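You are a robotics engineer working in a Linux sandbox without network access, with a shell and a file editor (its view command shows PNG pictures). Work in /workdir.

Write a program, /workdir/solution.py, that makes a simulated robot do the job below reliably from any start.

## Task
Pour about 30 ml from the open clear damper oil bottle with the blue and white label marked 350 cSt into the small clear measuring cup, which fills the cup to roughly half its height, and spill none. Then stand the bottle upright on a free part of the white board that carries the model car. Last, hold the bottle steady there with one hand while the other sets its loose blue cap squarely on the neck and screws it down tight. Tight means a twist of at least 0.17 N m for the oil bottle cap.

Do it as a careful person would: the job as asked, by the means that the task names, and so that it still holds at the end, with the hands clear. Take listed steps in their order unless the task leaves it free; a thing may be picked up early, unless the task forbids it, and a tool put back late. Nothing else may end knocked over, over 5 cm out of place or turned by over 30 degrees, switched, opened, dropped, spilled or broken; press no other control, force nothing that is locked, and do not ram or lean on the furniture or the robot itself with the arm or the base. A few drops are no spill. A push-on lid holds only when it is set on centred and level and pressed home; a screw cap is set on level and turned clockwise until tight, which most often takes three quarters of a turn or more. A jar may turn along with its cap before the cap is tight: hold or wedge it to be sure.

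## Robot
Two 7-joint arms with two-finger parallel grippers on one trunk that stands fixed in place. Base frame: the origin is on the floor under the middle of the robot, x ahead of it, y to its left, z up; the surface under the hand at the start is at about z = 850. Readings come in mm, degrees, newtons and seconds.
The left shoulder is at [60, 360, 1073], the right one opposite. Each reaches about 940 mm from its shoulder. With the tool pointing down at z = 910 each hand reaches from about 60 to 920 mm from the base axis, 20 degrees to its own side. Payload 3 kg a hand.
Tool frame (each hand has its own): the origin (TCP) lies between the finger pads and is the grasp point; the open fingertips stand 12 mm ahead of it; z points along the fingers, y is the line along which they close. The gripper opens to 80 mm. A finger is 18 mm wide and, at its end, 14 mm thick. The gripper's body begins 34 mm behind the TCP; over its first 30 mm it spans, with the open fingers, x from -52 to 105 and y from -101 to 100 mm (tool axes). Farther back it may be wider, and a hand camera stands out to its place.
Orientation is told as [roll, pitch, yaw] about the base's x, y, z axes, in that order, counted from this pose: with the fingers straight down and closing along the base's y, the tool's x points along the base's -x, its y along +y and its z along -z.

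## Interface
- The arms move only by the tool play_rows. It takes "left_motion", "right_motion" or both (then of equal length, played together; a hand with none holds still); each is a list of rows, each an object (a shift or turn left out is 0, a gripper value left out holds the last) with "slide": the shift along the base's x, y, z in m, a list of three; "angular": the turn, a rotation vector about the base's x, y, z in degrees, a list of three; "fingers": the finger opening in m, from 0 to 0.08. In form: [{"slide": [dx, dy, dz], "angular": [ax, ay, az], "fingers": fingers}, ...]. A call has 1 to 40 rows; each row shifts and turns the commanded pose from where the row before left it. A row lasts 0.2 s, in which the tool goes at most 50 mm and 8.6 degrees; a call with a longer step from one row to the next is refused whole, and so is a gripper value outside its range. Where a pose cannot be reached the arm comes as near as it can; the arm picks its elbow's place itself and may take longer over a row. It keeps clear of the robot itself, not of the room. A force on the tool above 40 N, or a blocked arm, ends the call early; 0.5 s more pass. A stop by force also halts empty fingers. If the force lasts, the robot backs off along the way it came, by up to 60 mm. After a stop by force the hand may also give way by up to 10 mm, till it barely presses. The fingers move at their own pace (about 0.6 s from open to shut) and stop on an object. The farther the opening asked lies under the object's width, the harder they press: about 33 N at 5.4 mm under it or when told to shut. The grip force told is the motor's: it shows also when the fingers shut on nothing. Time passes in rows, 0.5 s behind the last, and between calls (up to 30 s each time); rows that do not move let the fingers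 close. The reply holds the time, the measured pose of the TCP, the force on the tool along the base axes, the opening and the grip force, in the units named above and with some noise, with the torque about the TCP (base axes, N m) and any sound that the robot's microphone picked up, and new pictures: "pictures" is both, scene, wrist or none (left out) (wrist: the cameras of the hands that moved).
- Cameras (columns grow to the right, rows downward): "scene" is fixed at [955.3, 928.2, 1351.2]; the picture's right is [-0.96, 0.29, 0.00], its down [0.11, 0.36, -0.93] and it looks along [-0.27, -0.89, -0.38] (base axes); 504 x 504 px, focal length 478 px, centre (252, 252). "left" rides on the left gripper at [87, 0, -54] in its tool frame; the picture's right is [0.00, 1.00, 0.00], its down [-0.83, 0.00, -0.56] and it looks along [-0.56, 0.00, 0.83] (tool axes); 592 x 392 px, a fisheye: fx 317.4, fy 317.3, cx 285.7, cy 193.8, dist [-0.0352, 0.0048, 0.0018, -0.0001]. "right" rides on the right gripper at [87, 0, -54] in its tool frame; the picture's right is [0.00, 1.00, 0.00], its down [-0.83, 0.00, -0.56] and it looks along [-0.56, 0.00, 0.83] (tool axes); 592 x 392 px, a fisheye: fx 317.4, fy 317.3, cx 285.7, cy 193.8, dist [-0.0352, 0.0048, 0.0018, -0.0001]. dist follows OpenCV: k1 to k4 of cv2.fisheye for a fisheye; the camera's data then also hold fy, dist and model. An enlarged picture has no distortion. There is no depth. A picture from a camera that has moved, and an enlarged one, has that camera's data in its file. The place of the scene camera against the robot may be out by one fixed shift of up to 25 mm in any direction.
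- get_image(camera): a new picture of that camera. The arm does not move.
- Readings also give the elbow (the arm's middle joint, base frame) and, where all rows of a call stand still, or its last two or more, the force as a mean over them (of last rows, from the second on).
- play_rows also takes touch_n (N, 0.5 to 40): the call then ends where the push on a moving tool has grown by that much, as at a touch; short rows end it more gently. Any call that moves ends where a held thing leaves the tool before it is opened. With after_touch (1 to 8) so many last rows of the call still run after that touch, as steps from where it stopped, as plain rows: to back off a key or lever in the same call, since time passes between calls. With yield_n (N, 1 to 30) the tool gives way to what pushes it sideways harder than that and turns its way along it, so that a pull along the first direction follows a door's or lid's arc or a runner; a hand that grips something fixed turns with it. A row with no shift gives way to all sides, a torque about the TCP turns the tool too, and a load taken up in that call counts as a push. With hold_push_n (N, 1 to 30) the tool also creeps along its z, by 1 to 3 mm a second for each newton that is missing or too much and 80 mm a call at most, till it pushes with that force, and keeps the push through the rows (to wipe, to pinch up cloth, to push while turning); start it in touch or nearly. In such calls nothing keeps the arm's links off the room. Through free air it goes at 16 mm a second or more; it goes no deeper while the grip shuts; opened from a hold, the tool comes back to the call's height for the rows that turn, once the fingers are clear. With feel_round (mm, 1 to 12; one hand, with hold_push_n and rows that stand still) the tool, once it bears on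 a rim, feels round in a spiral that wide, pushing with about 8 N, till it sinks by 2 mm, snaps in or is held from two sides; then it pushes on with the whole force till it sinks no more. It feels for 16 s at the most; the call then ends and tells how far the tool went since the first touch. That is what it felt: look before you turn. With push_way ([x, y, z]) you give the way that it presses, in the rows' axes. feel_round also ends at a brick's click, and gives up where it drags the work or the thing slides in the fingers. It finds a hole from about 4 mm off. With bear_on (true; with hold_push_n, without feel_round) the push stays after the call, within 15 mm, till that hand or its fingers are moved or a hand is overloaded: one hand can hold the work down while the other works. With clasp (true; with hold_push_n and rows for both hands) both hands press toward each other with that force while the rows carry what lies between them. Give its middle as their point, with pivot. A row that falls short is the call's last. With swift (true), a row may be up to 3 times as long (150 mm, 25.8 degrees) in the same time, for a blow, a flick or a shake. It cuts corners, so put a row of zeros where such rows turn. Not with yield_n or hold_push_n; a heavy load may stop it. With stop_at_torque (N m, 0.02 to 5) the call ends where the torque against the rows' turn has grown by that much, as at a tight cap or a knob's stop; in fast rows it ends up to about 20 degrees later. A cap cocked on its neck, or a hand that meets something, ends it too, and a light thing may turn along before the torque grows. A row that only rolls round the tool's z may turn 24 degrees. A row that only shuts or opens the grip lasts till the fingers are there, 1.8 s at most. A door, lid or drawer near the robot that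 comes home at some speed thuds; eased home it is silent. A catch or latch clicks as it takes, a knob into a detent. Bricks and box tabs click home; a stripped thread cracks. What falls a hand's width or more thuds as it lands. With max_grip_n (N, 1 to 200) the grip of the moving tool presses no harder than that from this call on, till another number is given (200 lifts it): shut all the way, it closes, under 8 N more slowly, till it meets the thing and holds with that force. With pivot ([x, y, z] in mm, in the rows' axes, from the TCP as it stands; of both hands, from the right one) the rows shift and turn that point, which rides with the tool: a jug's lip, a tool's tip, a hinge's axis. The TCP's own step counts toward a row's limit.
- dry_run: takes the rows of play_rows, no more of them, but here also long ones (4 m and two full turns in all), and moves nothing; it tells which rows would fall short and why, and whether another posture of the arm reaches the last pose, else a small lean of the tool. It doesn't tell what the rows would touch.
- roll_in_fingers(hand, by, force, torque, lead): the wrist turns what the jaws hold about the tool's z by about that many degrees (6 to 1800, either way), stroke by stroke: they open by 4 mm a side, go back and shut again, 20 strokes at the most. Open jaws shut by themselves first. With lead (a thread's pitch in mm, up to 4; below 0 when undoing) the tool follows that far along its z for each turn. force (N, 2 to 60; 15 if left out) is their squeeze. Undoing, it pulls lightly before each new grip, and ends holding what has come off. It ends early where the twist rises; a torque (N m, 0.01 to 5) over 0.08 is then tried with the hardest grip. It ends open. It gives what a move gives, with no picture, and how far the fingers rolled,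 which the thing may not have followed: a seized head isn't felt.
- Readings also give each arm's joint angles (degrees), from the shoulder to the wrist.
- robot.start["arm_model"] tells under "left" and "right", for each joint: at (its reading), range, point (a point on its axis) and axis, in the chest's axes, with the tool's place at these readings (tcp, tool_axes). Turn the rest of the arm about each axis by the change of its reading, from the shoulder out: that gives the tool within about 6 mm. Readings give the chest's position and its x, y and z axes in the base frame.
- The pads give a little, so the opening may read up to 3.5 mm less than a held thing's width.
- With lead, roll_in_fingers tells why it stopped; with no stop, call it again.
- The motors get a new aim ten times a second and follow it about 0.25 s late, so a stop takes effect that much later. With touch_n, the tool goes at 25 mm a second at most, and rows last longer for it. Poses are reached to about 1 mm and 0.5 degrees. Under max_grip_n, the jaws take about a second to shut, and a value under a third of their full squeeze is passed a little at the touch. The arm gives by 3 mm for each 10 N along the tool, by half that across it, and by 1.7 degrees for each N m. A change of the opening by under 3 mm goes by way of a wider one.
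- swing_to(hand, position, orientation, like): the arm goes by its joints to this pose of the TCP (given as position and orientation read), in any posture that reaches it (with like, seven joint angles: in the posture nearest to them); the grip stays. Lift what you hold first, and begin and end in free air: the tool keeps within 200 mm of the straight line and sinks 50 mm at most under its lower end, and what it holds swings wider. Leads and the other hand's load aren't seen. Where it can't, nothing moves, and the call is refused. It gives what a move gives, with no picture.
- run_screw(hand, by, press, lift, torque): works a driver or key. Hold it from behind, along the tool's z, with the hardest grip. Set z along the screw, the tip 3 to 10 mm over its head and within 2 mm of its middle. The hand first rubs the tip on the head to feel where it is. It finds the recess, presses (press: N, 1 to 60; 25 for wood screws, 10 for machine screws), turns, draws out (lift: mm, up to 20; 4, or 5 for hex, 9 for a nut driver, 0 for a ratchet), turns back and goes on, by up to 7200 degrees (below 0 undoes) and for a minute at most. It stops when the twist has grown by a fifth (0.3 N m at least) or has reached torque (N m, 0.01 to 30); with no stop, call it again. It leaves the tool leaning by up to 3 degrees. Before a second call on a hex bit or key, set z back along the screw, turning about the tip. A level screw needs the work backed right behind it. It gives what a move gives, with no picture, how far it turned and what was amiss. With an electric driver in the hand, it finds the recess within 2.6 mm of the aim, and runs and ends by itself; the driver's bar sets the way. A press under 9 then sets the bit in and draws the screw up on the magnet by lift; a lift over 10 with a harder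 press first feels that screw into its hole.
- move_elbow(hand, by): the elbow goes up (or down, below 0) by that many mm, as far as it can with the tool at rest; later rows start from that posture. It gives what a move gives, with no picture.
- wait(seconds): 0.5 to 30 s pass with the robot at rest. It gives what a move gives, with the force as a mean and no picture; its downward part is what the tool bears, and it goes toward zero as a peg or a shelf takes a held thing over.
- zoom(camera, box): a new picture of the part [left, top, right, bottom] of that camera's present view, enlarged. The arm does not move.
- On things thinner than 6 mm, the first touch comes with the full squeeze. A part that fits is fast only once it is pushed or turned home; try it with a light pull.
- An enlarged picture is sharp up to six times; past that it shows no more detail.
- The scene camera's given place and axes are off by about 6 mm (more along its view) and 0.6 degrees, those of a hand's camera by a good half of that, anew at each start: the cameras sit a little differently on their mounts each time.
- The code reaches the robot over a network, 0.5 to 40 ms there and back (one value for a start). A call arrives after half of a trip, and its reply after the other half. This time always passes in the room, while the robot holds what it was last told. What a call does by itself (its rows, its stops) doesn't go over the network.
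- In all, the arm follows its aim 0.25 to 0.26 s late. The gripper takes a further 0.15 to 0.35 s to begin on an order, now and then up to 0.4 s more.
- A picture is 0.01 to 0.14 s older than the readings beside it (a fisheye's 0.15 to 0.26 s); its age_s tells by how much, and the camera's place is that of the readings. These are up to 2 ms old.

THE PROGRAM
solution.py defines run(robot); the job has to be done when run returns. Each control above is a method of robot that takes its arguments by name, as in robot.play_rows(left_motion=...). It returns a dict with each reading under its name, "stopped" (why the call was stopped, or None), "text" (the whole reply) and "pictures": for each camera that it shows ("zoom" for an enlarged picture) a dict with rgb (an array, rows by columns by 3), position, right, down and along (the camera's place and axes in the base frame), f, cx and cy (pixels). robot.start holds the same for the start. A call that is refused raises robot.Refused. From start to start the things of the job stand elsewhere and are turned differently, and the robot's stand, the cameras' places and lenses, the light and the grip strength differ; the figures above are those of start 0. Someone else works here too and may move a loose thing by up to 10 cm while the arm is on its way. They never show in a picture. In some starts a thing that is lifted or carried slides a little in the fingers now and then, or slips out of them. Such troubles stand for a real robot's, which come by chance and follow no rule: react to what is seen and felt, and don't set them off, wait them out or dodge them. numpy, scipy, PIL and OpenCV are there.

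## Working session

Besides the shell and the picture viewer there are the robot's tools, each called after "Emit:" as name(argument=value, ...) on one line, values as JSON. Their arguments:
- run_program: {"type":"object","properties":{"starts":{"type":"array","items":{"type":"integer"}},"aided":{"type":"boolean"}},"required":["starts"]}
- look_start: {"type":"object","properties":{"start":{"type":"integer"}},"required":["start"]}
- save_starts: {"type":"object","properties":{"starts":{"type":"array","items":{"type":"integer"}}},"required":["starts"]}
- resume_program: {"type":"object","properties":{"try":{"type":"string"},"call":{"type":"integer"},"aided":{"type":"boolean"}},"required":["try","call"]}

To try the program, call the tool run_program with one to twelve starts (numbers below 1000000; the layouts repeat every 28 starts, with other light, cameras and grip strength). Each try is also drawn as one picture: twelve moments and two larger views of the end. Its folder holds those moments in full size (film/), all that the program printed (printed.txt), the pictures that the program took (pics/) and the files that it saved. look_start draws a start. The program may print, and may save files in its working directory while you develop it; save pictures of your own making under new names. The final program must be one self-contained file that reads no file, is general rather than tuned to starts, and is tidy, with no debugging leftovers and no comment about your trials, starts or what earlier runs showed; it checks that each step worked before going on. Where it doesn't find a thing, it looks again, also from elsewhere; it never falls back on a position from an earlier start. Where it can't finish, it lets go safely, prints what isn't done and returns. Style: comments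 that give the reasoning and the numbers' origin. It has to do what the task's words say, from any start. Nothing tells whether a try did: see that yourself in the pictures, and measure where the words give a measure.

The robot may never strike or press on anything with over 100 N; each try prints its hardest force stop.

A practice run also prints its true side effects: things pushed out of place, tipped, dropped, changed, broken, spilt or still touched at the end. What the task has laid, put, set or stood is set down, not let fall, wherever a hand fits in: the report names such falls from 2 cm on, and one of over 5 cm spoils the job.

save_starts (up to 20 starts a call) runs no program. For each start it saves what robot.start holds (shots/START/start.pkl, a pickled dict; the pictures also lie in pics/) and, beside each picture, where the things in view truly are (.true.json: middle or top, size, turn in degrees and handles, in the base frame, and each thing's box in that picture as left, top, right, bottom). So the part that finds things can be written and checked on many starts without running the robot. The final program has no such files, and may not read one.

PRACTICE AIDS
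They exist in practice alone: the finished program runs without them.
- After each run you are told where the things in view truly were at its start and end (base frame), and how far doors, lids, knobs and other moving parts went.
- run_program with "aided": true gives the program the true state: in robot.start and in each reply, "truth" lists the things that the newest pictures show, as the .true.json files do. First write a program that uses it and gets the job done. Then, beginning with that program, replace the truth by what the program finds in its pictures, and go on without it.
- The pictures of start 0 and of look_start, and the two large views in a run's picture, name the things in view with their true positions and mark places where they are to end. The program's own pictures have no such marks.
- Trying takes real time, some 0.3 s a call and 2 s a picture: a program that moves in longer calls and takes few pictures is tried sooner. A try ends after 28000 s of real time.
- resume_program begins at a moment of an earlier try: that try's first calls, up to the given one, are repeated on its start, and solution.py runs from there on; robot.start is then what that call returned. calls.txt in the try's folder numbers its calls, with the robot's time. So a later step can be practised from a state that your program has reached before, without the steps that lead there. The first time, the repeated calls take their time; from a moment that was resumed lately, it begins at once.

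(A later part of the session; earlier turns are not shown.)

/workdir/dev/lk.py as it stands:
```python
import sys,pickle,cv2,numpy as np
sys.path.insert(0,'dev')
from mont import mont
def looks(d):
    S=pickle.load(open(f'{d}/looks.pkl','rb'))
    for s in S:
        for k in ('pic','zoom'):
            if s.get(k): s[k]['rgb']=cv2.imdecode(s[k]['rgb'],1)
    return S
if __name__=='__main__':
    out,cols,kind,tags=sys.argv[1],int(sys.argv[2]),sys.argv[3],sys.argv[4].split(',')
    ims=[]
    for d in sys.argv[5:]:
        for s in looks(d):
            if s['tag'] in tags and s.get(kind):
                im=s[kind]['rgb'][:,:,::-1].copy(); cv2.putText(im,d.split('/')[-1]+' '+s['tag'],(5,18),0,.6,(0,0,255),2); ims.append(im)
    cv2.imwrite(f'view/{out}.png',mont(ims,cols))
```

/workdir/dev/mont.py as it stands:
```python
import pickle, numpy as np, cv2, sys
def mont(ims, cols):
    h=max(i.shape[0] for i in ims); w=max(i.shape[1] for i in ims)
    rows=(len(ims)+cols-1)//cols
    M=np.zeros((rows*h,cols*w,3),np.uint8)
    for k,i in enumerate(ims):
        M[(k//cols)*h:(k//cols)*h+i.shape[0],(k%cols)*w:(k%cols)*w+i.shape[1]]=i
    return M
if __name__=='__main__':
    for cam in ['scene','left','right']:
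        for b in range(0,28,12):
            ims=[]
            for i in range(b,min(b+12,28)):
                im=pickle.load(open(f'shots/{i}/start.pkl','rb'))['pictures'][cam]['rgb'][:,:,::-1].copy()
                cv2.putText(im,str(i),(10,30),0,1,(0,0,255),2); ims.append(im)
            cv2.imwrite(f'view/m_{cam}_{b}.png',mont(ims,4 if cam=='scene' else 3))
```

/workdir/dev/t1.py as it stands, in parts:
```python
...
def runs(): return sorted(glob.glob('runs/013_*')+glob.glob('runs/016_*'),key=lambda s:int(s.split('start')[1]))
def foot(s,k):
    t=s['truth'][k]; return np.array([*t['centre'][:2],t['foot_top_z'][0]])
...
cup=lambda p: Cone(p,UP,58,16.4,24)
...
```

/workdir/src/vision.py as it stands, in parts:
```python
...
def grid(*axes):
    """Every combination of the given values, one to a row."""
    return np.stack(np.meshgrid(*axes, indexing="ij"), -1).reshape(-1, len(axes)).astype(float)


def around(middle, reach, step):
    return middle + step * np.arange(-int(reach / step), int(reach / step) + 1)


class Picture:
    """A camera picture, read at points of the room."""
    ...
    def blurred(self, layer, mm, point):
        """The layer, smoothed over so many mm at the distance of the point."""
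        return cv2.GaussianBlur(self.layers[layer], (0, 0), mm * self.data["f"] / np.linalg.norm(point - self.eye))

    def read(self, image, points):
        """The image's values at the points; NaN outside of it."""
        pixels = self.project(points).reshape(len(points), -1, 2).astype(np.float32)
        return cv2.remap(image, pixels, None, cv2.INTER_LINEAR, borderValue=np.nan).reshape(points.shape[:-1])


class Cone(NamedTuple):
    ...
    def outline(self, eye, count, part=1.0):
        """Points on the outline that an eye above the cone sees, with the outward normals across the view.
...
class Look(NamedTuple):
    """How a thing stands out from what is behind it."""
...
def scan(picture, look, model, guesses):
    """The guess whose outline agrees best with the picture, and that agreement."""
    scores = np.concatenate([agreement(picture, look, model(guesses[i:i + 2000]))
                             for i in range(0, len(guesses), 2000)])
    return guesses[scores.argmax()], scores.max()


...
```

Emit:
run_program(starts=[16,17,19,20,21,22], aided=true)

```text
start 16: the program ran to its end; ended at 125 s after 87 calls; force stops 0; side effects: measuring cup tipped; spilled 26 ml or g; measuring cup was pushed out of place; oil is still touched; something was spilt; picture: runs/017_start16/film.png
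truly, at the start (base frame, mm): damper oil bottle middle [532.0, -113.0, 905.0], turned 102.0 degrees; measuring cup middle [689.0, 328.0, 882.0], turned -98.0 degrees; set-up board middle [908.0, 50.0, 860.0], turned -90.0 degrees; rear axle middle [749.0, 42.0, 904.0], turned to 0.0 degrees (shut 0.0, open 360.0); cleaning swab middle [815.0, 302.0, 855.0], turned -22.0 degrees; wheel hub middle [749.0, 4.0, 904.0], turned to 0.0 degrees (shut 0.0, open 360.0); battery pack middle [750.0, 470.0, 862.0], turned -83.0 degrees; minus battery lead middle [851.0, 69.0, 903.0]; battery pack middle [818.0, 425.0, 862.0], turned -86.0 degrees; gear grease lid middle [892.0, 156.0, 884.0], turned -87.0 degrees; model car chassis middle [873.0, 50.0, 918.0], turned -90.0 degrees; jar holder middle [892.0, 156.0, 879.0], turned -108.0 degrees; gear grease jar middle [892.0, 156.0, 877.0], turned -87.0 degrees; oil bottle cap middle [680.0, -170.0, 861.0], turned -90.0 degrees; car stand middle [840.0, 56.0, 877.0], turned -90.0 degrees; tie rod middle [918.0, 71.0, 916.0], turned to 0.0 degrees (shut -15.0, open 15.0)
truly, at the end (base frame, mm): damper oil bottle middle [649.0, 383.0, 1137.0], turned 157.0 degrees; measuring cup middle [751.0, 296.0, 873.0], turned 64.0 degrees; set-up board middle [908.0, 50.0, 860.0], turned -90.0 degrees; cleaning swab middle [816.0, 303.0, 855.0], turned -23.0 degrees; plus battery plug middle [822.0, 85.0, 913.0], turned -69.0 degrees; rear axle middle [749.0, 42.0, 904.0], turned to 0.0 degrees (shut 0.0, open 360.0); gear grease lid middle [892.0, 156.0, 884.0], turned -87.0 degrees; gear grease jar middle [892.0, 156.0, 877.0], turned -87.0 degrees; jar holder middle [892.0, 156.0, 879.0], turned -108.0 degrees; plus battery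 lead middle [853.0, 78.0, 914.0]; minus battery lead middle [851.0, 69.0, 903.0]; pinion gear middle [771.0, 17.0, 907.0], turned to -0.0 degrees (shut 0.0, open 360.0); car stand middle [840.0, 56.0, 877.0], turned -90.0 degrees; battery pack middle [818.0, 425.0, 862.0], turned -86.0 degrees; model car chassis middle [873.0, 50.0, 918.0], turned -90.0 degrees; wheel hub middle [749.0, 4.0, 904.0], turned to 0.0 degrees (shut 0.0, open 360.0)
truly, parts that move: rear axle turns from 0 (shut) to 360 (open) degrees: 0 at the start, 0 to 0 on the way, 0 at the end; wheel hub turns from 0 (shut) to 360 (open) degrees: 0 at the start, 0 to 0 on the way, 0 at the end; tie rod turns from -15 (shut) to 15 (open) degrees: 0 at the start, 0 to 0 on the way, 0 at the end; lap timer reset key slides from 0 (shut) to 1 (open) mm: -0 at the start, -0 to -0 on the way, -0 at the end; transmitter power switch slides from 0 (shut) to 10 (open) mm: 0 at the start, 0 to 0 on the way, 0 at the end; transmitter steering wheel turns from 0 (shut) to 35 (open) degrees: 0 at the start, 0 to 0 on the way, 0 at the end; tie rod turns from -15 (shut) to 15 (open) degrees: 0 at the start, 0 to 0 on the way, 0 at the end; tie rod turns from -15 (shut) to 15 (open) degrees: -0 at the start, -0 to -0 on the way, -0 at the end

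start 17: the program ran to its end; ended at 121 s after 87 calls; force stops 0; side effects: measuring cup was pushed out of place; oil is still touched; picture: runs/017_start17/film.png
truly, at the start (base frame, mm): damper oil bottle middle [519.0, -212.0, 905.0], turned -116.0 degrees; measuring cup middle [633.0, 371.0, 882.0], turned 36.0 degrees; set-up board middle [808.0, 50.0, 860.0], turned -90.0 degrees; rear axle middle [649.0, 42.0, 904.0], turned to 0.0 degrees (shut 0.0, open 360.0); plus battery lead middle [753.0, 78.0, 914.0]; oil bottle cap middle [580.0, -170.0, 861.0], turned -90.0 degrees; pinion gear middle [671.0, 17.0, 907.0], turned to -0.0 degrees (shut 0.0, open 360.0); wheel hub middle [649.0, 4.0, 904.0], turned to 0.0 degrees (shut 0.0, open 360.0); minus battery lead middle [751.0, 69.0, 903.0]; spur gear middle [660.0, -304.0, 859.0], turned -90.0 degrees; parts tray middle [660.0, -280.0, 863.0], turned -90.0 degrees; spur gear middle [660.0, -254.0, 859.0], turned -90.0 degrees; model car chassis middle [773.0, 50.0, 918.0], turned -90.0 degrees; gear grease lid middle [792.0, 156.0, 884.0], turned -87.0 degrees; tie rod middle [818.0, 71.0, 916.0], turned to 0.0 degrees (shut -15.0, open 15.0); jar holder middle [792.0, 156.0, 879.0], turned -108.0 degrees
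truly, at the end (base frame, mm): damper oil bottle middle [444.0, 453.0, 1136.0], turned -17.0 degrees; measuring cup middle [535.0, 381.0, 881.0], turned 36.0 degrees; set-up board middle [808.0, 50.0, 860.0], turned -90.0 degrees; battery pack middle [650.0, 470.0, 862.0], turned -83.0 degrees; cleaning swab middle [715.0, 302.0, 855.0], turned -22.0 degrees; battery pack middle [718.0, 425.0, 862.0], turned -86.0 degrees; rear axle middle [649.0, 42.0, 904.0], turned to 0.0 degrees (shut 0.0, open 360.0); battery pack middle [785.0, 420.0, 862.0], turned -93.0 degrees; plus battery plug middle [722.0, 85.0, 913.0], turned -69.0 degrees; gear grease lid middle [792.0, 156.0, 884.0], turned -87.0 degrees; gear grease jar middle [792.0, 156.0, 877.0], turned -87.0 degrees; jar holder middle [792.0, 156.0, 879.0], turned -108.0 degrees; plus battery lead middle [753.0, 78.0, 914.0]; lap timer reset key middle [658.0, 627.0, 866.0], slid to -0.0 (shut 0.0, open 1.0); minus battery lead middle [751.0, 69.0, 903.0]; car stand middle [740.0, 56.0, 877.0], turned -90.0 degrees
truly, parts that move: rear axle turns from 0 (shut) to 360 (open) degrees: 0 at the start, 0 to 0 on the way, 0 at the end; pinion gear turns from 0 (shut) to 360 (open) degrees: -0 at the start, -0 to -0 on the way, -0 at the end; wheel hub turns from 0 (shut) to 360 (open) degrees: 0 at the start, 0 to 0 on the way, 0 at the end; tie rod turns from -15 (shut) to 15 (open) degrees: 0 at the start, 0 to 0 on the way, 0 at the end; transmitter steering wheel turns from 0 (shut) to 35 (open) degrees: 0 at the start, 0 to 0 on the way, 0 at the end; transmitter power switch slides from 0 (shut) to 10 (open) mm: 0 at the start, 0 to 0 on the way, 0 at the end; lap timer reset key slides from 0 (shut) to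 1 (open) mm: -0 at the start, -0 to -0 on the way, -0 at the end; lap timer start key slides from 0 (shut) to 1 (open) mm: -0 at the start, -0 to -0 on the way, -0 at the end

start 19: the program ran to its end; ended at 138 s after 88 calls; force stops 0; side effects: measuring cup was pushed out of place; oil is still touched; picture: runs/017_start19/film.png
truly, at the start (base frame, mm): damper oil bottle middle [548.0, 38.0, 905.0], turned -52.0 degrees; measuring cup middle [675.0, 313.0, 882.0], turned -70.0 degrees; set-up board middle [908.0, 50.0, 860.0], turned -90.0 degrees; oil bottle cap middle [680.0, -170.0, 861.0], turned -90.0 degrees; spur gear middle [760.0, -254.0, 859.0], turned -90.0 degrees; parts tray middle [760.0, -280.0, 863.0], turned -90.0 degrees; spur gear middle [760.0, -304.0, 859.0], turned -90.0 degrees; dusting brush middle [738.0, -444.0, 858.0], turned -20.0 degrees
truly, at the end (base frame, mm): damper oil bottle middle [479.0, 407.0, 1136.0], turned 6.0 degrees; measuring cup middle [579.0, 324.0, 879.0], turned -70.0 degrees; set-up board middle [908.0, 50.0, 860.0], turned -90.0 degrees; rear axle middle [749.0, 42.0, 904.0], turned to 0.0 degrees (shut 0.0, open 360.0); wheel hub middle [749.0, 4.0, 904.0], turned to 0.0 degrees (shut 0.0, open 360.0); cleaning swab middle [815.0, 302.0, 855.0], turned -22.0 degrees; pinion gear middle [771.0, 17.0, 907.0], turned to -0.0 degrees (shut 0.0, open 360.0); plus battery plug middle [822.0, 85.0, 913.0], turned -69.0 degrees; battery pack middle [750.0, 470.0, 862.0], turned -83.0 degrees; car stand middle [840.0, 56.0, 877.0], turned -90.0 degrees; plus battery lead middle [853.0, 78.0, 914.0]; minus battery lead middle [851.0, 69.0, 903.0]; battery pack middle [818.0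, 425.0, 862.0], turned -86.0 degrees; model car chassis middle [873.0, 50.0, 918.0], turned -90.0 degrees; gear grease lid middle [892.0, 156.0, 884.0], turned -87.0 degrees; gear grease jar middle [892.0, 156.0, 877.0], turned -87.0 degrees
truly, parts that move: rear axle turns from 0 (shut) to 360 (open) degrees: 0 at the start, 0 to 0 on the way, 0 at the end; lap timer reset key slides from 0 (shut) to 1 (open) mm: -0 at the start, -0 to -0 on the way, -0 at the end; pinion gear turns from 0 (shut) to 360 (open) degrees: -0 at the start, -0 to -0 on the way, -0 at the end; wheel hub turns from 0 (shut) to 360 (open) degrees: 0 at the start, 0 to 0 on the way, 0 at the end; tie rod turns from -15 (shut) to 15 (open) degrees: 0 at the start, 0 to 0 on the way, 0 at the end; tie rod turns from -15 (shut) to 15 (open) degrees: 0 at the start, 0 to 0 on the way, 0 at the end; tie rod turns from -15 (shut) to 15 (open) degrees: -0 at the start, -0 to -0 on the way, -0 at the end; car power switch slides from 0 (shut) to 4 (open) mm: 0 at the start, 0 to 0 on the way, 0 at the end

start 20: the program ran to its end; ended at 144 s after 88 calls; force stops 0; side effects: oil is still touched; picture: runs/017_start20/film.png
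truly, at the start (base frame, mm): damper oil bottle middle [499.0, -87.0, 905.0], turned -89.0 degrees; measuring cup middle [624.0, 383.0, 882.0], turned 149.0 degrees; set-up board middle [858.0, 50.0, 860.0], turned -90.0 degrees; oil bottle cap middle [630.0, -170.0, 861.0], turned -90.0 degrees; rear axle middle [699.0, 42.0, 904.0], turned to 0.0 degrees (shut 0.0, open 360.0); pinion gear middle [721.0, 17.0, 907.0], turned to -0.0 degrees (shut 0.0, open 360.0); spur gear middle [710.0, -254.0, 859.0], turned -90.0 degrees; wheel hub middle [699.0, 4.0, 904.0], turned to 0.0 degrees (shut 0.0, open 360.0); parts tray middle [710.0, -280.0, 863.0], turned -90.0 degrees; plus battery lead middle [803.0, 78.0, 914.0]; spur gear middle [710.0, -304.0, 859.0], turned -90.0 degrees; cleaning swab middle [765.0, 302.0, 855.0], turned -22.0 degrees; model car chassis middle [823.0, 50.0, 918.0], turned -90.0 degrees; gear grease lid middle [842.0, 156.0, 884.0], turned -87.0 degrees; car stand middle [790.0, 56.0, 877.0], turned -90.0 degrees; jar holder middle [842.0, 156.0, 879.0], turned -108.0 degrees
truly, at the end (base frame, mm): damper oil bottle middle [575.0, 435.0, 1135.0], turned -27.0 degrees; measuring cup middle [670.0, 356.0, 882.0], turned 151.0 degrees; set-up board middle [858.0, 50.0, 860.0], turned -90.0 degrees; cleaning swab middle [765.0, 302.0, 855.0], turned -22.0 degrees; rear axle middle [699.0, 42.0, 904.0], turned to 0.0 degrees (shut 0.0, open 360.0); plus battery plug middle [772.0, 85.0, 913.0], turned -69.0 degrees; battery pack middle [768.0, 425.0, 862.0], turned -86.0 degrees; battery pack middle [700.0, 470.0, 862.0], turned -83.0 degrees; gear grease lid middle [842.0, 156.0, 884.0], turned -87.0 degrees; gear grease jar middle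 [842.0, 156.0, 877.0], turned -87.0 degrees; jar holder middle [842.0, 156.0, 879.0], turned -108.0 degrees; plus battery lead middle [803.0, 78.0, 914.0]; wheel hub middle [699.0, 4.0, 904.0], turned to 0.0 degrees (shut 0.0, open 360.0); minus battery lead middle [801.0, 69.0, 903.0]; car stand middle [790.0, 56.0, 877.0], turned -90.0 degrees; model car chassis middle [823.0, 50.0, 918.0], turned -90.0 degrees
truly, parts that move: rear axle turns from 0 (shut) to 360 (open) degrees: 0 at the start, 0 to 0 on the way, 0 at the end; pinion gear turns from 0 (shut) to 360 (open) degrees: -0 at the start, -0 to -0 on the way, -0 at the end; wheel hub turns from 0 (shut) to 360 (open) degrees: 0 at the start, 0 to 0 on the way, 0 at the end; lap timer reset key slides from 0 (shut) to 1 (open) mm: -0 at the start, -0 to -0 on the way, -0 at the end; transmitter steering wheel turns from 0 (shut) to 35 (open) degrees: 0 at the start, 0 to 0 on the way, 0 at the end; lap timer start key slides from 0 (shut) to 1 (open) mm: -0 at the start, -0 to -0 on the way, -0 at the end; transmitter power switch slides from 0 (shut) to 10 (open) mm: 0 at the start, 0 to 0 on the way, 0 at the end; tie rod turns from -15 (shut) to 15 (open) degrees: 0 at the start, 0 to 0 on the way, 0 at the end

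start 21: the program ran to its end; ended at 139 s after 88 calls; force stops 0; side effects: measuring cup was pushed out of place; oil is still touched; picture: runs/017_start21/film.png
truly, at the start (base frame, mm): damper oil bottle middle [519.0, -226.0, 905.0], turned 13.0 degrees; measuring cup middle [616.0, 248.0, 882.0], turned -57.0 degrees; set-up board middle [808.0, 50.0, 860.0], turned -90.0 degrees; rear axle middle [649.0, 42.0, 904.0], turned to 0.0 degrees (shut 0.0, open 360.0); wheel hub middle [649.0, 4.0, 904.0], turned to 0.0 degrees (shut 0.0, open 360.0); pinion gear middle [671.0, 17.0, 907.0], turned to -0.0 degrees (shut 0.0, open 360.0); plus battery lead middle [753.0, 78.0, 914.0]; minus battery lead middle [751.0, 69.0, 903.0]; model car chassis middle [773.0, 50.0, 918.0], turned -90.0 degrees; car stand middle [740.0, 56.0, 877.0], turned -90.0 degrees; spur gear middle [660.0, -304.0, 859.0], turned -90.0 degrees; parts tray middle [660.0, -280.0, 863.0], turned -90.0 degrees; spur gear middle [660.0, -254.0, 859.0], turned -90.0 degrees; oil bottle cap middle [580.0, -170.0, 861.0], turned -90.0 degrees; tie rod middle [818.0, 71.0, 916.0], turned to 0.0 degrees (shut -15.0, open 15.0); gear grease lid middle [792.0, 156.0, 884.0], turned -87.0 degrees
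truly, at the end (base frame, mm): damper oil bottle middle [454.0, 354.0, 1137.0], turned 99.0 degrees; measuring cup middle [561.0, 258.0, 882.0], turned -56.0 degrees; set-up board middle [808.0, 50.0, 860.0], turned -90.0 degrees; rear axle middle [649.0, 42.0, 904.0], turned to 0.0 degrees (shut 0.0, open 360.0); wheel hub middle [649.0, 4.0, 904.0], turned to 0.0 degrees (shut 0.0, open 360.0); pinion gear middle [671.0, 17.0, 907.0], turned to -0.0 degrees (shut 0.0, open 360.0); plus battery plug middle [722.0, 85.0, 913.0], turned -69.0 degrees; minus battery plug middle [729.0, 80.0, 891.0], turned -127.0 degrees; car stand middle [740.0, 56.0, 877.0], turned -90.0 degrees; plus battery lead middle [753.0, 78.0, 914.0]; minus battery lead middle [751.0, 69.0, 903.0]; cleaning swab middle [715.0, 302.0, 855.0], turned -22.0 degrees; model car chassis middle [773.0, 50.0, 918.0], turned -90.0 degrees; gear grease lid middle [792.0, 156.0, 884.0], turned -87.0 degrees; gear grease jar middle [792.0, 156.0, 877.0], turned -87.0 degrees; jar holder middle [792.0, 156.0, 879.0], turned -108.0 degrees
truly, parts that move: rear axle turns from 0 (shut) to 360 (open) degrees: 0 at the start, 0 to 0 on the way, 0 at the end; wheel hub turns from 0 (shut) to 360 (open) degrees: 0 at the start, 0 to 0 on the way, 0 at the end; pinion gear turns from 0 (shut) to 360 (open) degrees: -0 at the start, -0 to -0 on the way, -0 at the end; tie rod turns from -15 (shut) to 15 (open) degrees: 0 at the start, 0 to 0 on the way, 0 at the end; transmitter power switch slides from 0 (shut) to 10 (open) mm: 0 at the start, 0 to 0 on the way, 0 at the end; transmitter steering wheel turns from 0 (shut) to 35 (open) degrees: 0 at the start, 0 to 0 on the way, 0 at the end; lap timer reset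 key slides from 0 (shut) to 1 (open) mm: -0 at the start, -0 to -0 on the way, -0 at the end; tie rod turns from -15 (shut) to 15 (open) degrees: 0 at the start, 0 to 0 on the way, 0 at the end

start 22: the program ran to its end; ended at 114 s after 87 calls; force stops 0; side effects: oil is still touched; picture: runs/017_start22/film.png
truly, at the start (base frame, mm): damper oil bottle middle [539.0, 215.0, 905.0], turned -161.0 degrees; measuring cup middle [649.0, 292.0, 882.0], turned 140.0 degrees; set-up board middle [858.0, 50.0, 860.0], turned -90.0 degrees; oil bottle cap middle [630.0, -170.0, 861.0], turned -90.0 degrees; wheel hub middle [699.0, 4.0, 904.0], turned to 0.0 degrees (shut 0.0, open 360.0); pinion gear middle [721.0, 17.0, 907.0], turned to -0.0 degrees (shut 0.0, open 360.0); rear axle middle [699.0, 42.0, 904.0], turned to 0.0 degrees (shut 0.0, open 360.0); spur gear middle [710.0, -254.0, 859.0], turned -90.0 degrees; parts tray middle [710.0, -280.0, 863.0], turned -90.0 degrees; spur gear middle [710.0, -304.0, 859.0], turned -90.0 degrees; model car chassis middle [823.0, 50.0, 918.0], turned -90.0 degrees; plus battery lead middle [803.0, 78.0, 914.0]; car stand middle [790.0, 56.0, 877.0], turned -90.0 degrees; tie rod middle [884.0, 33.0, 914.0], turned to -0.0 degrees (shut -15.0, open 15.0); tie rod middle [868.0, 71.0, 916.0], turned to 0.0 degrees (shut -15.0, open 15.0); nut driver middle [906.0, -216.0, 862.0], turned 65.0 degrees
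truly, at the end (base frame, mm): damper oil bottle middle [599.0, 442.0, 1136.0], turned -140.0 degrees; measuring cup middle [693.0, 368.0, 882.0], turned 128.0 degrees; set-up board middle [858.0, 50.0, 860.0], turned -90.0 degrees; cleaning swab middle [765.0, 302.0, 855.0], turned -22.0 degrees; battery pack middle [768.0, 425.0, 862.0], turned -86.0 degrees; battery pack middle [700.0, 470.0, 862.0], turned -83.0 degrees; battery pack middle [835.0, 420.0, 862.0], turned -93.0 degrees; gear grease lid middle [842.0, 156.0, 884.0], turned -87.0 degrees; gear grease jar middle [842.0, 156.0, 877.0], turned -87.0 degrees; plus battery plug middle [772.0, 85.0, 913.0], turned -69.0 degrees; jar holder middle [842.0, 156.0, 879.0], turned -108.0 degrees; rear axle middle [699.0, 42.0, 904.0], turned to 0.0 degrees (shut 0.0, open 360.0); damper cap middle [900.0, 397.0, 911.0], turned -90.0 degrees; oil damper middle [900.0, 396.0, 884.0], turned -90.0 degrees; plus battery lead middle [803.0, 78.0, 914.0]; minus battery lead middle [801.0, 69.0, 903.0]
truly, parts that move: wheel hub turns from 0 (shut) to 360 (open) degrees: 0 at the start, 0 to 0 on the way, 0 at the end; pinion gear turns from 0 (shut) to 360 (open) degrees: -0 at the start, -0 to -0 on the way, -0 at the end; rear axle turns from 0 (shut) to 360 (open) degrees: 0 at the start, 0 to 0 on the way, 0 at the end; tie rod turns from -15 (shut) to 15 (open) degrees: -0 at the start, -0 to -0 on the way, -0 at the end; tie rod turns from -15 (shut) to 15 (open) degrees: 0 at the start, 0 to 0 on the way, 0 at the end; transmitter power switch slides from 0 (shut) to 10 (open) mm: 0 at the start, 0 to 0 on the way, 0 at the end; transmitter steering wheel turns from 0 (shut) to 35 (open) degrees: 0 at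 the start, 0 to 0 on the way, 0 at the end; lap timer reset key slides from 0 (shut) to 1 (open) mm: -0 at the start, -0 to -0 on the way, -0 at the end
```

```bash
cd /workdir; for s in 16 20 22; do head -24 runs/017_start$s/log.txt | sed -e 's/ q \[[^]]*\]//' | cut -c1-200; echo; done; grep -h swing_to runs/017*/log.txt | grep left | cut -c1-170
```

```text
  @ start  bottle [532.0, -113.0, 905.0] tilt 0 cup [689.0, 328.0, 882.0] tilt 0 cap [680.0, -170.0, 861.0] tilt 0 board [908.0, 50.0, 860.0] tilt 0
1 play_rows left t 2.5 [420.8, 130.0, 1200.4] [0.0, 0.0, 0.0] F [-0.1, 0.1, -0.1] T [0.06, 0.0, 0.0] o 80.0 0.1 STOP None
2 play_rows left t 6.0 [689.0, 328.6, 1001.0] [0.0, 0.0, 0.0] F [0.1, 0.3, 0.8] T [-0.02, -0.04, 0.0] o 80.0 0.0 STOP None
3 play_rows left t 8.6 [690.5, 328.2, 917.6] [-2.5, -1.3, -1.0] F [-11.8, 3.9, 36.3] T [-1.55, -0.14, -0.54] o 79.8 0.1 STOP None
4 play_rows left t 13.3 [689.1, 328.1, 897.5] [0.2, -0.1, -0.2] F [0.0, 0.0, 0.0] T [0.01, 0.01, -0.02] o 0.0 16.1 STOP None
5 play_rows left t 14.5 [689.0, 328.3, 913.1] [0.2, -0.1, -0.2] F [0.1, 0.8, -0.5] T [0.04, 0.02, -0.01] o 0.0 16.1 STOP None
6 play_rows left t 16.2 [633.4, 338.2, 912.8] [0.2, -0.2, -0.2] F [-0.3, 0.0, 0.2] T [-0.01, -0.01, -0.03] o 0.0 16.7 STOP None
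7 play_rows left t 18.3 [633.6, 338.5, 889.7] [0.2, -0.1, -0.2] F [-0.1, 0.0, 0.6] T [0.01, 0.02, 0.01] o 0.0 16.3 STOP None
8 play_rows left t 19.6 [633.6, 338.5, 889.7] [0.2, -0.1, -0.2] F [-0.4, 0.6, -0.2] T [-0.02, 0.01, 0.02] o 51.3 0.1 STOP None
9 play_rows left t 20.7 [633.6, 338.5, 889.7] [0.2, -0.1, -0.2] F [-0.3, 0.0, -0.1] T [0.03, 0.01, 0.0] o 79.6 0.1 STOP None
10 play_rows left t 22.8 [634.8, 338.3, 1081.9] [0.2, -0.1, -0.2] F [-0.2, 0.2, -0.6] T [0.0, 0.01, 0.0] o 79.6 0.1 STOP None
11 play_rows left t 26.0 [420.3, 130.1, 1199.7] [-0.1, 0.0, -0.1] F [-0.7, -0.5, 0.4] T [-0.02, 0.01, 0.0] o 79.6 0.3 STOP None
  @ survey1  cup [748.0, 287.0, 873.0] tilt 83
13 play_rows left t 28.5 [539.6, 330.3, 1129.9] [-0.1, 0.0, -0.1] F [-0.4, 0.2, 0.8] T [0.01, 0.01, 0.0] o 79.6 0.0 STOP None
  @ survey2 
16 play_rows left t 30.9 [728.2, 284.9, 998.5] [-0.1, 0.1, -0.1] F [0.7, -0.2, 0.5] T [-0.02, -0.03, -0.03] o 79.6 0.1 STOP None
  @ cuptop 
19 play_rows left t 31.8 [728.6, 286.2, 1038.8] [-0.1, 0.0, -0.1] F [0.4, 0.3, -0.3] T [0.02, 0.02, 0.01] o 79.6 0.0 STOP None
20 play_rows left t 35.8 [530.9, -113.4, 1029.3] [0.0, 0.0, -0.1] F [-0.8, -0.8, 0.1] T [-0.03, 0.01, -0.02] o 79.6 0.1 STOP None
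  @ bottletop0 
23 play_rows left t 39.7 [531.9, -113.7, 1029.7] [0.1, 0.0, -90.0] F [0.3, -0.3, 0.2] T [0.01, 0.01, 0.02] o 79.6 0.0 STOP None
  @ bottletop90 
26 play_rows left t 40.9 [532.4, -114.4, 1100.0] [0.1, 0.0, -90.0] F [1.3, 0.3, -0.4] T [-0.03, 0.0, -0.01] o 79.6 0.0 STOP None
9.799904156461963 [  37.2   19.3   36.9  120.5 -103.5   92.8  -45. ] True

  @ start  bottle [499.0, -87.0, 905.0] tilt 0 cup [624.0, 383.0, 882.0] tilt 0 cap [630.0, -170.0, 861.0] tilt 0 board [858.0, 50.0, 860.0] tilt 0
1 play_rows left t 2.3 [420.4, 128.7, 1198.1] [0.0, 0.0, 0.0] F [-0.1, -0.6, -0.1] T [-0.04, -0.02, 0.02] o 79.9 0.1 STOP None
2 play_rows left t 5.8 [623.3, 383.0, 1001.9] [0.0, 0.0, 0.0] F [0.0, 0.1, 0.5] T [0.02, -0.03, -0.02] o 79.9 0.2 STOP None
3 play_rows left t 8.3 [624.3, 383.4, 896.1] [0.0, 0.0, 0.0] F [0.5, -0.1, 0.9] T [0.06, 0.0, -0.03] o 79.9 0.0 STOP None
4 play_rows left t 13.8 [624.4, 383.3, 896.2] [0.0, 0.0, 0.0] F [-0.1, 0.9, 0.0] T [-0.01, -0.03, -0.01] o 0.0 3.9 STOP None
5 play_rows left t 14.9 [625.2, 383.5, 912.2] [0.0, 0.0, 0.0] F [0.5, -0.3, 0.9] T [0.0, 0.0, -0.01] o 0.0 4.0 STOP None
6 play_rows left t 17.2 [528.6, 393.0, 912.9] [0.0, 0.0, 0.0] F [-0.3, -0.1, 0.5] T [-0.04, 0.02, 0.01] o 0.0 4.4 STOP None
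7 play_rows left t 19.3 [528.9, 392.6, 889.4] [0.0, 0.0, 0.0] F [-0.4, 0.8, 1.3] T [-0.01, -0.01, 0.01] o 0.0 4.1 STOP None
8 play_rows left t 20.6 [528.8, 392.8, 889.5] [0.0, 0.0, 0.0] F [-0.5, -0.1, 0.3] T [0.01, -0.02, -0.03] o 52.0 0.0 STOP None
9 play_rows left t 21.7 [528.8, 392.8, 889.5] [0.0, 0.0, 0.0] F [-0.6, -0.4, -0.3] T [0.03, 0.0, -0.05] o 79.8 0.0 STOP None
10 play_rows left t 23.8 [528.3, 392.8, 1081.5] [0.0, 0.0, 0.0] F [0.8, 0.7, -0.2] T [0.01, 0.02, 0.0] o 79.8 0.1 STOP None
11 play_rows left t 26.7 [419.3, 130.8, 1200.0] [0.1, 0.0, 0.0] F [-0.3, -0.8, 0.3] T [0.01, 0.02, 0.0] o 79.8 0.1 STOP None
  @ survey1  cup [670.0, 356.0, 882.0] tilt 0
13 play_rows left t 29.3 [537.7, 333.1, 1127.8] [0.0, 0.1, 0.0] F [-0.3, -0.4, -0.1] T [0.0, -0.02, -0.01] o 79.8 0.0 STOP None
  @ survey2 
16 play_rows left t 31.2 [649.5, 356.3, 1001.0] [0.0, 0.1, 0.0] F [-0.1, 0.7, 0.1] T [0.01, -0.02, 0.01] o 79.8 0.1 STOP None
  @ cuptop 
19 play_rows left t 32.1 [649.3, 356.4, 1041.3] [0.0, -0.1, 0.0] F [-0.3, 0.3, 0.8] T [-0.01, -0.01, 0.02] o 79.8 0.0 STOP None
20 play_rows left t 36.2 [498.5, -85.6, 1029.3] [0.0, 0.1, 0.0] F [0.0, 0.5, 0.0] T [-0.01, -0.01, -0.03] o 79.8 0.1 STOP None
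  @ bottletop0 
23 play_rows left t 40.2 [499.1, -86.5, 1030.2] [0.1, 0.1, -90.0] F [0.9, -0.1, 0.2] T [0.03, 0.01, 0.01] o 79.8 0.1 STOP None
  @ bottletop90 
26 play_rows left t 41.3 [498.6, -87.9, 1100.6] [0.1, 0.0, -89.9] F [-0.5, -0.5, -0.7] T [-0.01, 0.01, -0.01] o 79.8 0.0 STOP None
13.095677496161976 [ 37.5  16.9  39.8 123.8 -98.   97.2 -43.6] True

  @ start  bottle [539.0, 215.0, 905.0] tilt 0 cup [649.0, 292.0, 882.0] tilt 0 cap [630.0, -170.0, 861.0] tilt 0 board [858.0, 50.0, 860.0] tilt 0
1 play_rows left t 3.1 [421.3, 130.1, 1200.3] [0.0, 0.0, 0.0] F [0.6, 0.1, -0.7] T [-0.01, 0.0, 0.0] o 80.1 0.0 STOP None
2 play_rows left t 6.2 [648.8, 294.2, 1003.3] [0.0, 0.1, 0.0] F [-0.2, -0.2, -0.5] T [-0.02, 0.01, 0.01] o 80.1 0.0 STOP None
3 play_rows left t 8.7 [649.7, 293.7, 895.0] [0.0, 0.0, 0.0] F [0.8, 0.4, -0.6] T [0.02, 0.03, 0.0] o 80.1 0.0 STOP None
4 play_rows left t 13.2 [649.3, 293.6, 895.5] [0.0, 0.0, 0.0] F [-0.2, 0.4, -0.2] T [0.02, -0.02, -0.02] o 0.2 0.1 STOP None
5 play_rows left t 14.3 [649.0, 292.1, 912.7] [0.0, 0.0, 0.0] F [0.7, -0.4, 0.7] T [0.0, -0.01, -0.03] o 0.2 0.1 STOP None
6 play_rows left t 16.1 [594.5, 302.1, 911.2] [0.0, 0.0, 0.0] F [-0.6, 0.0, -0.5] T [0.01, 0.02, -0.01] o 0.2 0.1 STOP None
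7 play_rows left t 18.1 [593.7, 301.4, 890.8] [0.0, 0.0, 0.0] F [0.5, -0.2, 0.3] T [-0.01, -0.03, -0.01] o 0.2 0.1 STOP None
8 play_rows left t 19.5 [593.6, 301.6, 890.5] [0.0, 0.0, 0.0] F [-0.3, 0.1, -0.9] T [-0.03, 0.0, -0.03] o 51.5 0.0 STOP None
9 play_rows left t 20.6 [593.6, 301.6, 890.5] [0.0, 0.0, 0.0] F [0.6, 0.5, 0.2] T [0.04, -0.01, -0.03] o 79.7 0.1 STOP None
10 play_rows left t 22.7 [594.7, 302.9, 1083.3] [0.0, 0.0, 0.0] F [-0.4, 0.8, -0.1] T [-0.01, 0.01, 0.03] o 79.7 0.0 STOP None
11 play_rows left t 25.4 [419.4, 128.8, 1198.9] [0.0, 0.0, 0.0] F [0.0, -1.3, -0.3] T [-0.01, 0.05, 0.0] o 79.7 0.1 STOP None
  @ survey1  cup [693.0, 368.0, 882.0] tilt 0
13 play_rows left t 27.9 [541.4, 331.0, 1129.9] [-0.1, 0.0, 0.0] F [-0.1, -1.1, 0.1] T [0.0, 0.0, 0.03] o 79.7 0.0 STOP None
  @ survey2 
16 play_rows left t 30.0 [672.0, 369.4, 999.6] [0.0, 0.1, -0.1] F [0.6, 0.0, 0.2] T [-0.01, -0.04, -0.02] o 79.7 0.1 STOP None
  @ cuptop 
19 play_rows left t 31.0 [671.8, 369.3, 1040.2] [0.0, 0.0, 0.0] F [-0.5, 0.3, -0.2] T [-0.03, 0.01, -0.03] o 79.7 0.0 STOP None
20 play_rows left t 33.1 [541.2, 216.0, 1029.6] [0.0, 0.0, 0.0] F [0.4, -0.6, 0.1] T [0.0, 0.02, 0.01] o 79.7 0.0 STOP None
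  @ bottletop0 
23 play_rows left t 37.0 [538.4, 215.1, 1029.4] [-0.2, 0.1, -90.1] F [0.1, -0.7, -0.4] T [-0.02, 0.01, 0.0] o 79.7 0.2 STOP None
  @ bottletop90 
26 play_rows left t 38.2 [537.1, 215.4, 1101.6] [0.0, 0.0, -90.0] F [-0.4, -0.4, 0.1] T [0.05, -0.01, 0.0] o 79.7 0.1 STOP None
53.1162814934355 [ 40.3   7.6  15.1 131.7 -77.1 103.4 -39.2] True

27 swing_to left t 43.8 [433.5, -129.7, 1072.4] [-55.9, 89.8, 133.9] q [37.2, 19.2, 36.9, 120.5, -103.3, 92.7, -45.2] F [-0.2, -0.7, 0.1] T [0.02, -0.01, 0.02] o 79.6 0.1
27 swing_to left t 41.7 [419.4, -207.7, 1072.6] [-81.9, 89.9, 95.6] q [33.7, 26.4, 44.0, 114.6, -115.1, 89.1, -48.6] F [0.4, -0.6, 0.1] T [0.0, -0.03, 0.01] o 79.8 0.1 ST
27 swing_to left t 39.8 [460.6, -10.7, 1072.0] [173.7, 89.9, 22.6] q [37.7, 12.7, 29.3, 126.8, -90.2, 98.2, -41.8] F [-0.8, 0.0, -0.8] T [0.01, -0.03, 0.0] o 80.0 0.0 STO
27 swing_to left t 44.2 [401.6, -110.0, 1072.1] [164.7, 89.9, -2.4] q [37.1, 17.1, 40.2, 123.9, -98.2, 97.3, -43.6] F [-0.1, 1.0, -0.8] T [-0.03, 0.03, -0.01] o 79.8 0.0 
27 swing_to left t 40.3 [419.2, -219.2, 1072.3] [-141.6, 89.8, 34.2] q [34.0, 27.6, 44.0, 113.4, -116.9, 88.3, -49.0] F [0.0, 0.2, -0.3] T [0.01, -0.02, 0.01] o 80.0 0.1 
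27 swing_to left t 40.7 [478.7, 134.9, 1072.2] [-162.7, 89.9, 70.5] q [39.7, 7.7, 15.8, 131.6, -77.1, 103.7, -39.2] F [0.4, -0.2, 0.3] T [0.02, 0.01, -0.02] o 79.7 0.1 ST
```

View /workdir/runs/017_start16/film.png

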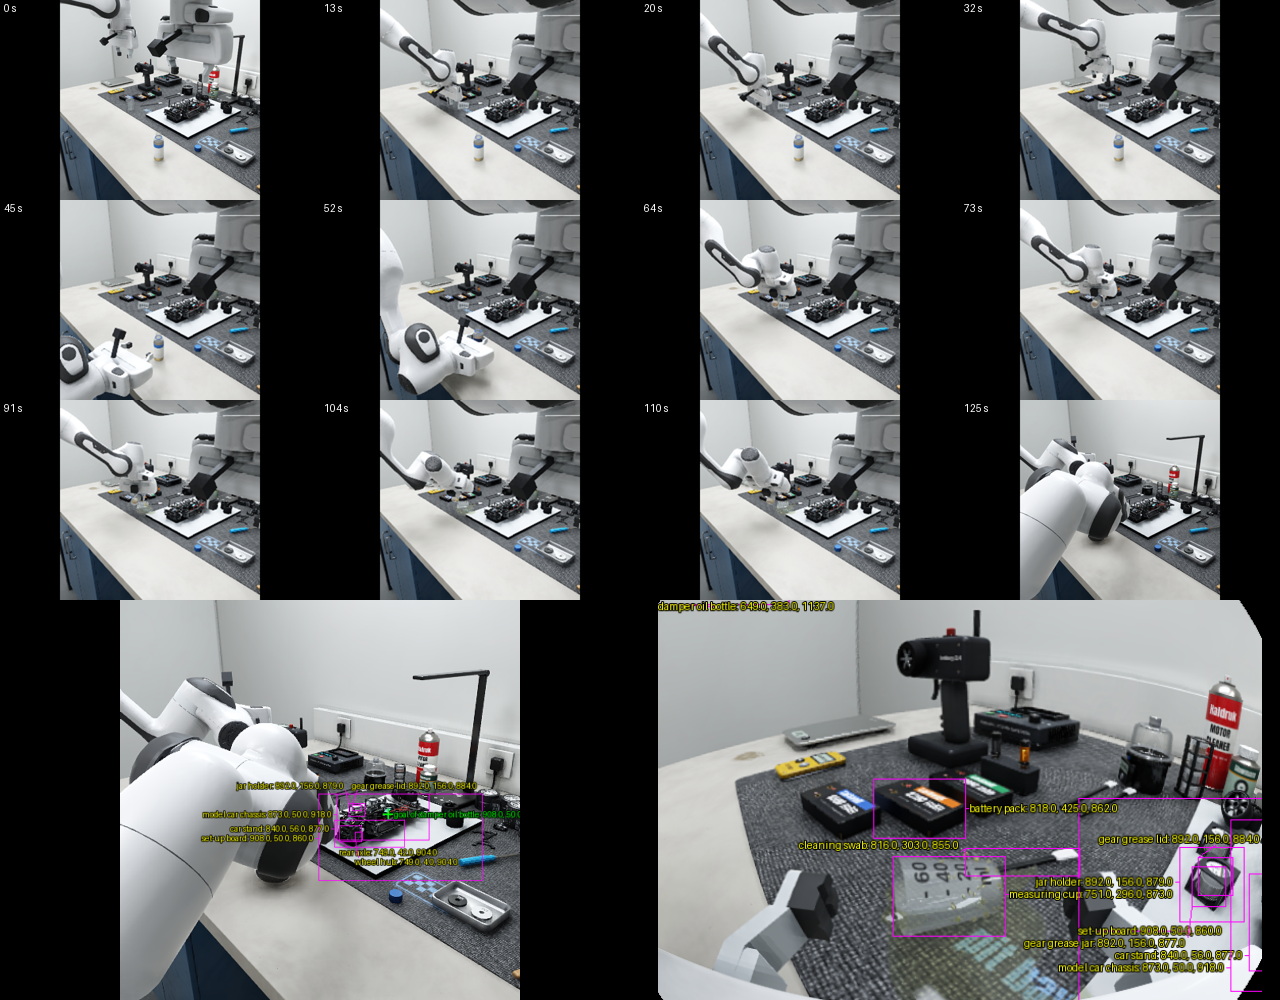

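```bash
cd /workdir; python dev/lk.py a 4 zoom survey2,cuptop,tilt50,tilt76 runs/017_start17 runs/017_start19 runs/017_start21; python - <<'EOF'
import cv2
im=cv2.imread('/workdir/view/a.png'); cv2.imwrite('/workdir/view/a.png',cv2.resize(im,None,fx=.7,fy=.7,interpolation=cv2.INTER_AREA))
EOF
```

```text
(no output)
```

View /workdir/view/a.png

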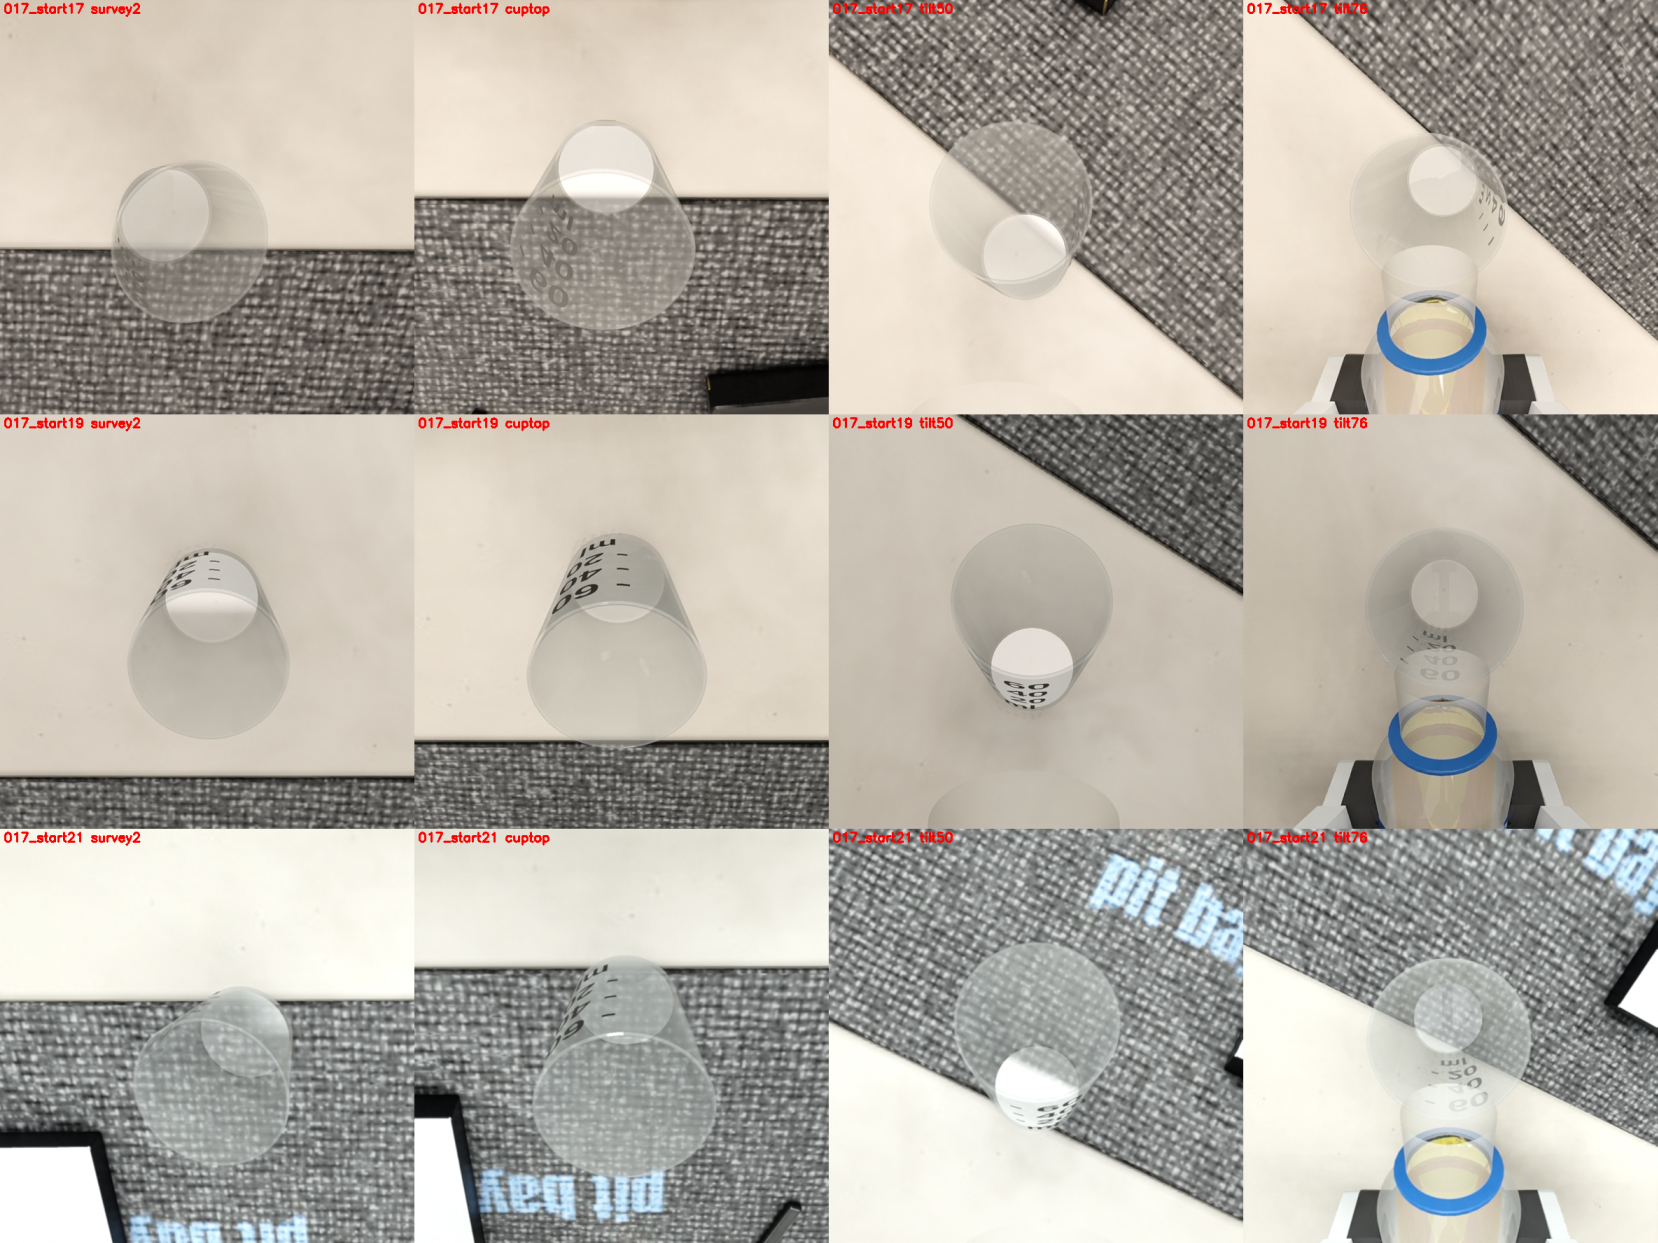

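```bash
cd /workdir; cat > dev/t2.py <<'EOF'
from t1 import *
import vision
def allruns(): return runs()+[f'runs/017_start{k}' for k in (17,19,20,21,22)]
if __name__=='__main__':
  im=np.full((600,1200,3),255,np.uint8); D=[]
  for d in allruns():
    for s in looks(d):
        if s['tag'] not in ('survey2','cuptop','tilt50'): continue
        pic=Picture(s['zoom']); w=np.percentile(Picture(s['pic']).layers['grey'],90); g=pic.layers['grey']/w
        pic.layers['haze']=-np.abs(g-.72); pic.layers['g']=g; f=foot(s,'cup'); L=Look('haze',.06,2.)
        b,sc=scan(pic,L,cup,grid(around(f[0],10,1),around(f[1],10,1),[f[2]]))
        P,N=cup(b).outline(pic.eye,32); B=pic.blurred('g',1.2,b); i,o=pic.read(B,P-2.5*N),pic.read(B,P+2.5*N)
        D+=list(zip(o,i)); 
        if s['tag']=='tilt50': print(d[5:],'%.2f %.2f'%(w,sc),b-f)
  D=np.array(D); D=D[np.isfinite(D).all(1)]
  for lo in np.arange(0,1.1,.1):
    k=(D[:,0]>lo)&(D[:,0]<lo+.1)
    if k.sum()>5: print('%.2f'%np.median(D[k,0]),k.sum(),np.percentile(D[k,1]-D[k,0],[5,25,50,75,95]))
EOF
python dev/t2.py
```

```text
013_start1 0.76 0.46 [-1. -1.  0.]
013_start2 0.76 0.37 [-8. -8.  0.]
016_start3 0.73 0.40 [-1. -1.  0.]
016_start4 0.82 0.38 [1. 0. 0.]
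016_start5 0.96 0.86 [-1. -1.  0.]
016_start6 0.71 0.41 [-10.  -6.   0.]
013_start7 0.79 0.52 [-2. -3.  0.]
016_start8 0.83 0.23 [-10.  -1.   0.]
016_start9 0.76 0.35 [-2. -7.  0.]
016_start10 0.76 0.34 [-8. -5.  0.]
016_start11 0.77 0.47 [-2. -3.  0.]
016_start12 0.71 0.48 [-6. -4.  0.]
016_start13 0.72 0.26 [-10.  -3.   0.]
016_start14 0.80 0.16 [-2.  0.  0.]
016_start15 0.72 0.29 [-4. -3.  0.]
013_start18 0.85 0.28 [10. 10.  0.]
017_start17 0.69 0.51 [-5.  5.  0.]
017_start19 0.76 0.65 [-1.  1.  0.]
017_start20 0.98 0.49 [-1.  2.  0.]
017_start21 0.84 0.49 [-2. -1.  0.]
017_start22 0.78 0.51 [-9. -3.  0.]
0.07 16 [0.41 0.5  0.52 0.54 0.57]
0.14 23 [0.31 0.4  0.45 0.61 0.67]
0.27 16 [0.28 0.31 0.35 0.38 0.43]
0.37 63 [0.06 0.12 0.22 0.26 0.34]
0.47 416 [0.06 0.13 0.17 0.22 0.3 ]
0.55 693 [0.03 0.09 0.14 0.18 0.25]
0.64 338 [-0.03  0.05  0.1   0.14  0.22]
0.75 156 [-0.07 -0.01  0.04  0.08  0.13]
0.84 167 [-0.18 -0.08 -0.04 -0.01  0.04]
0.95 84 [-0.25 -0.13 -0.09 -0.04 -0.02]
1.02 16 [-0.4  -0.21 -0.1  -0.06  0.02]
```

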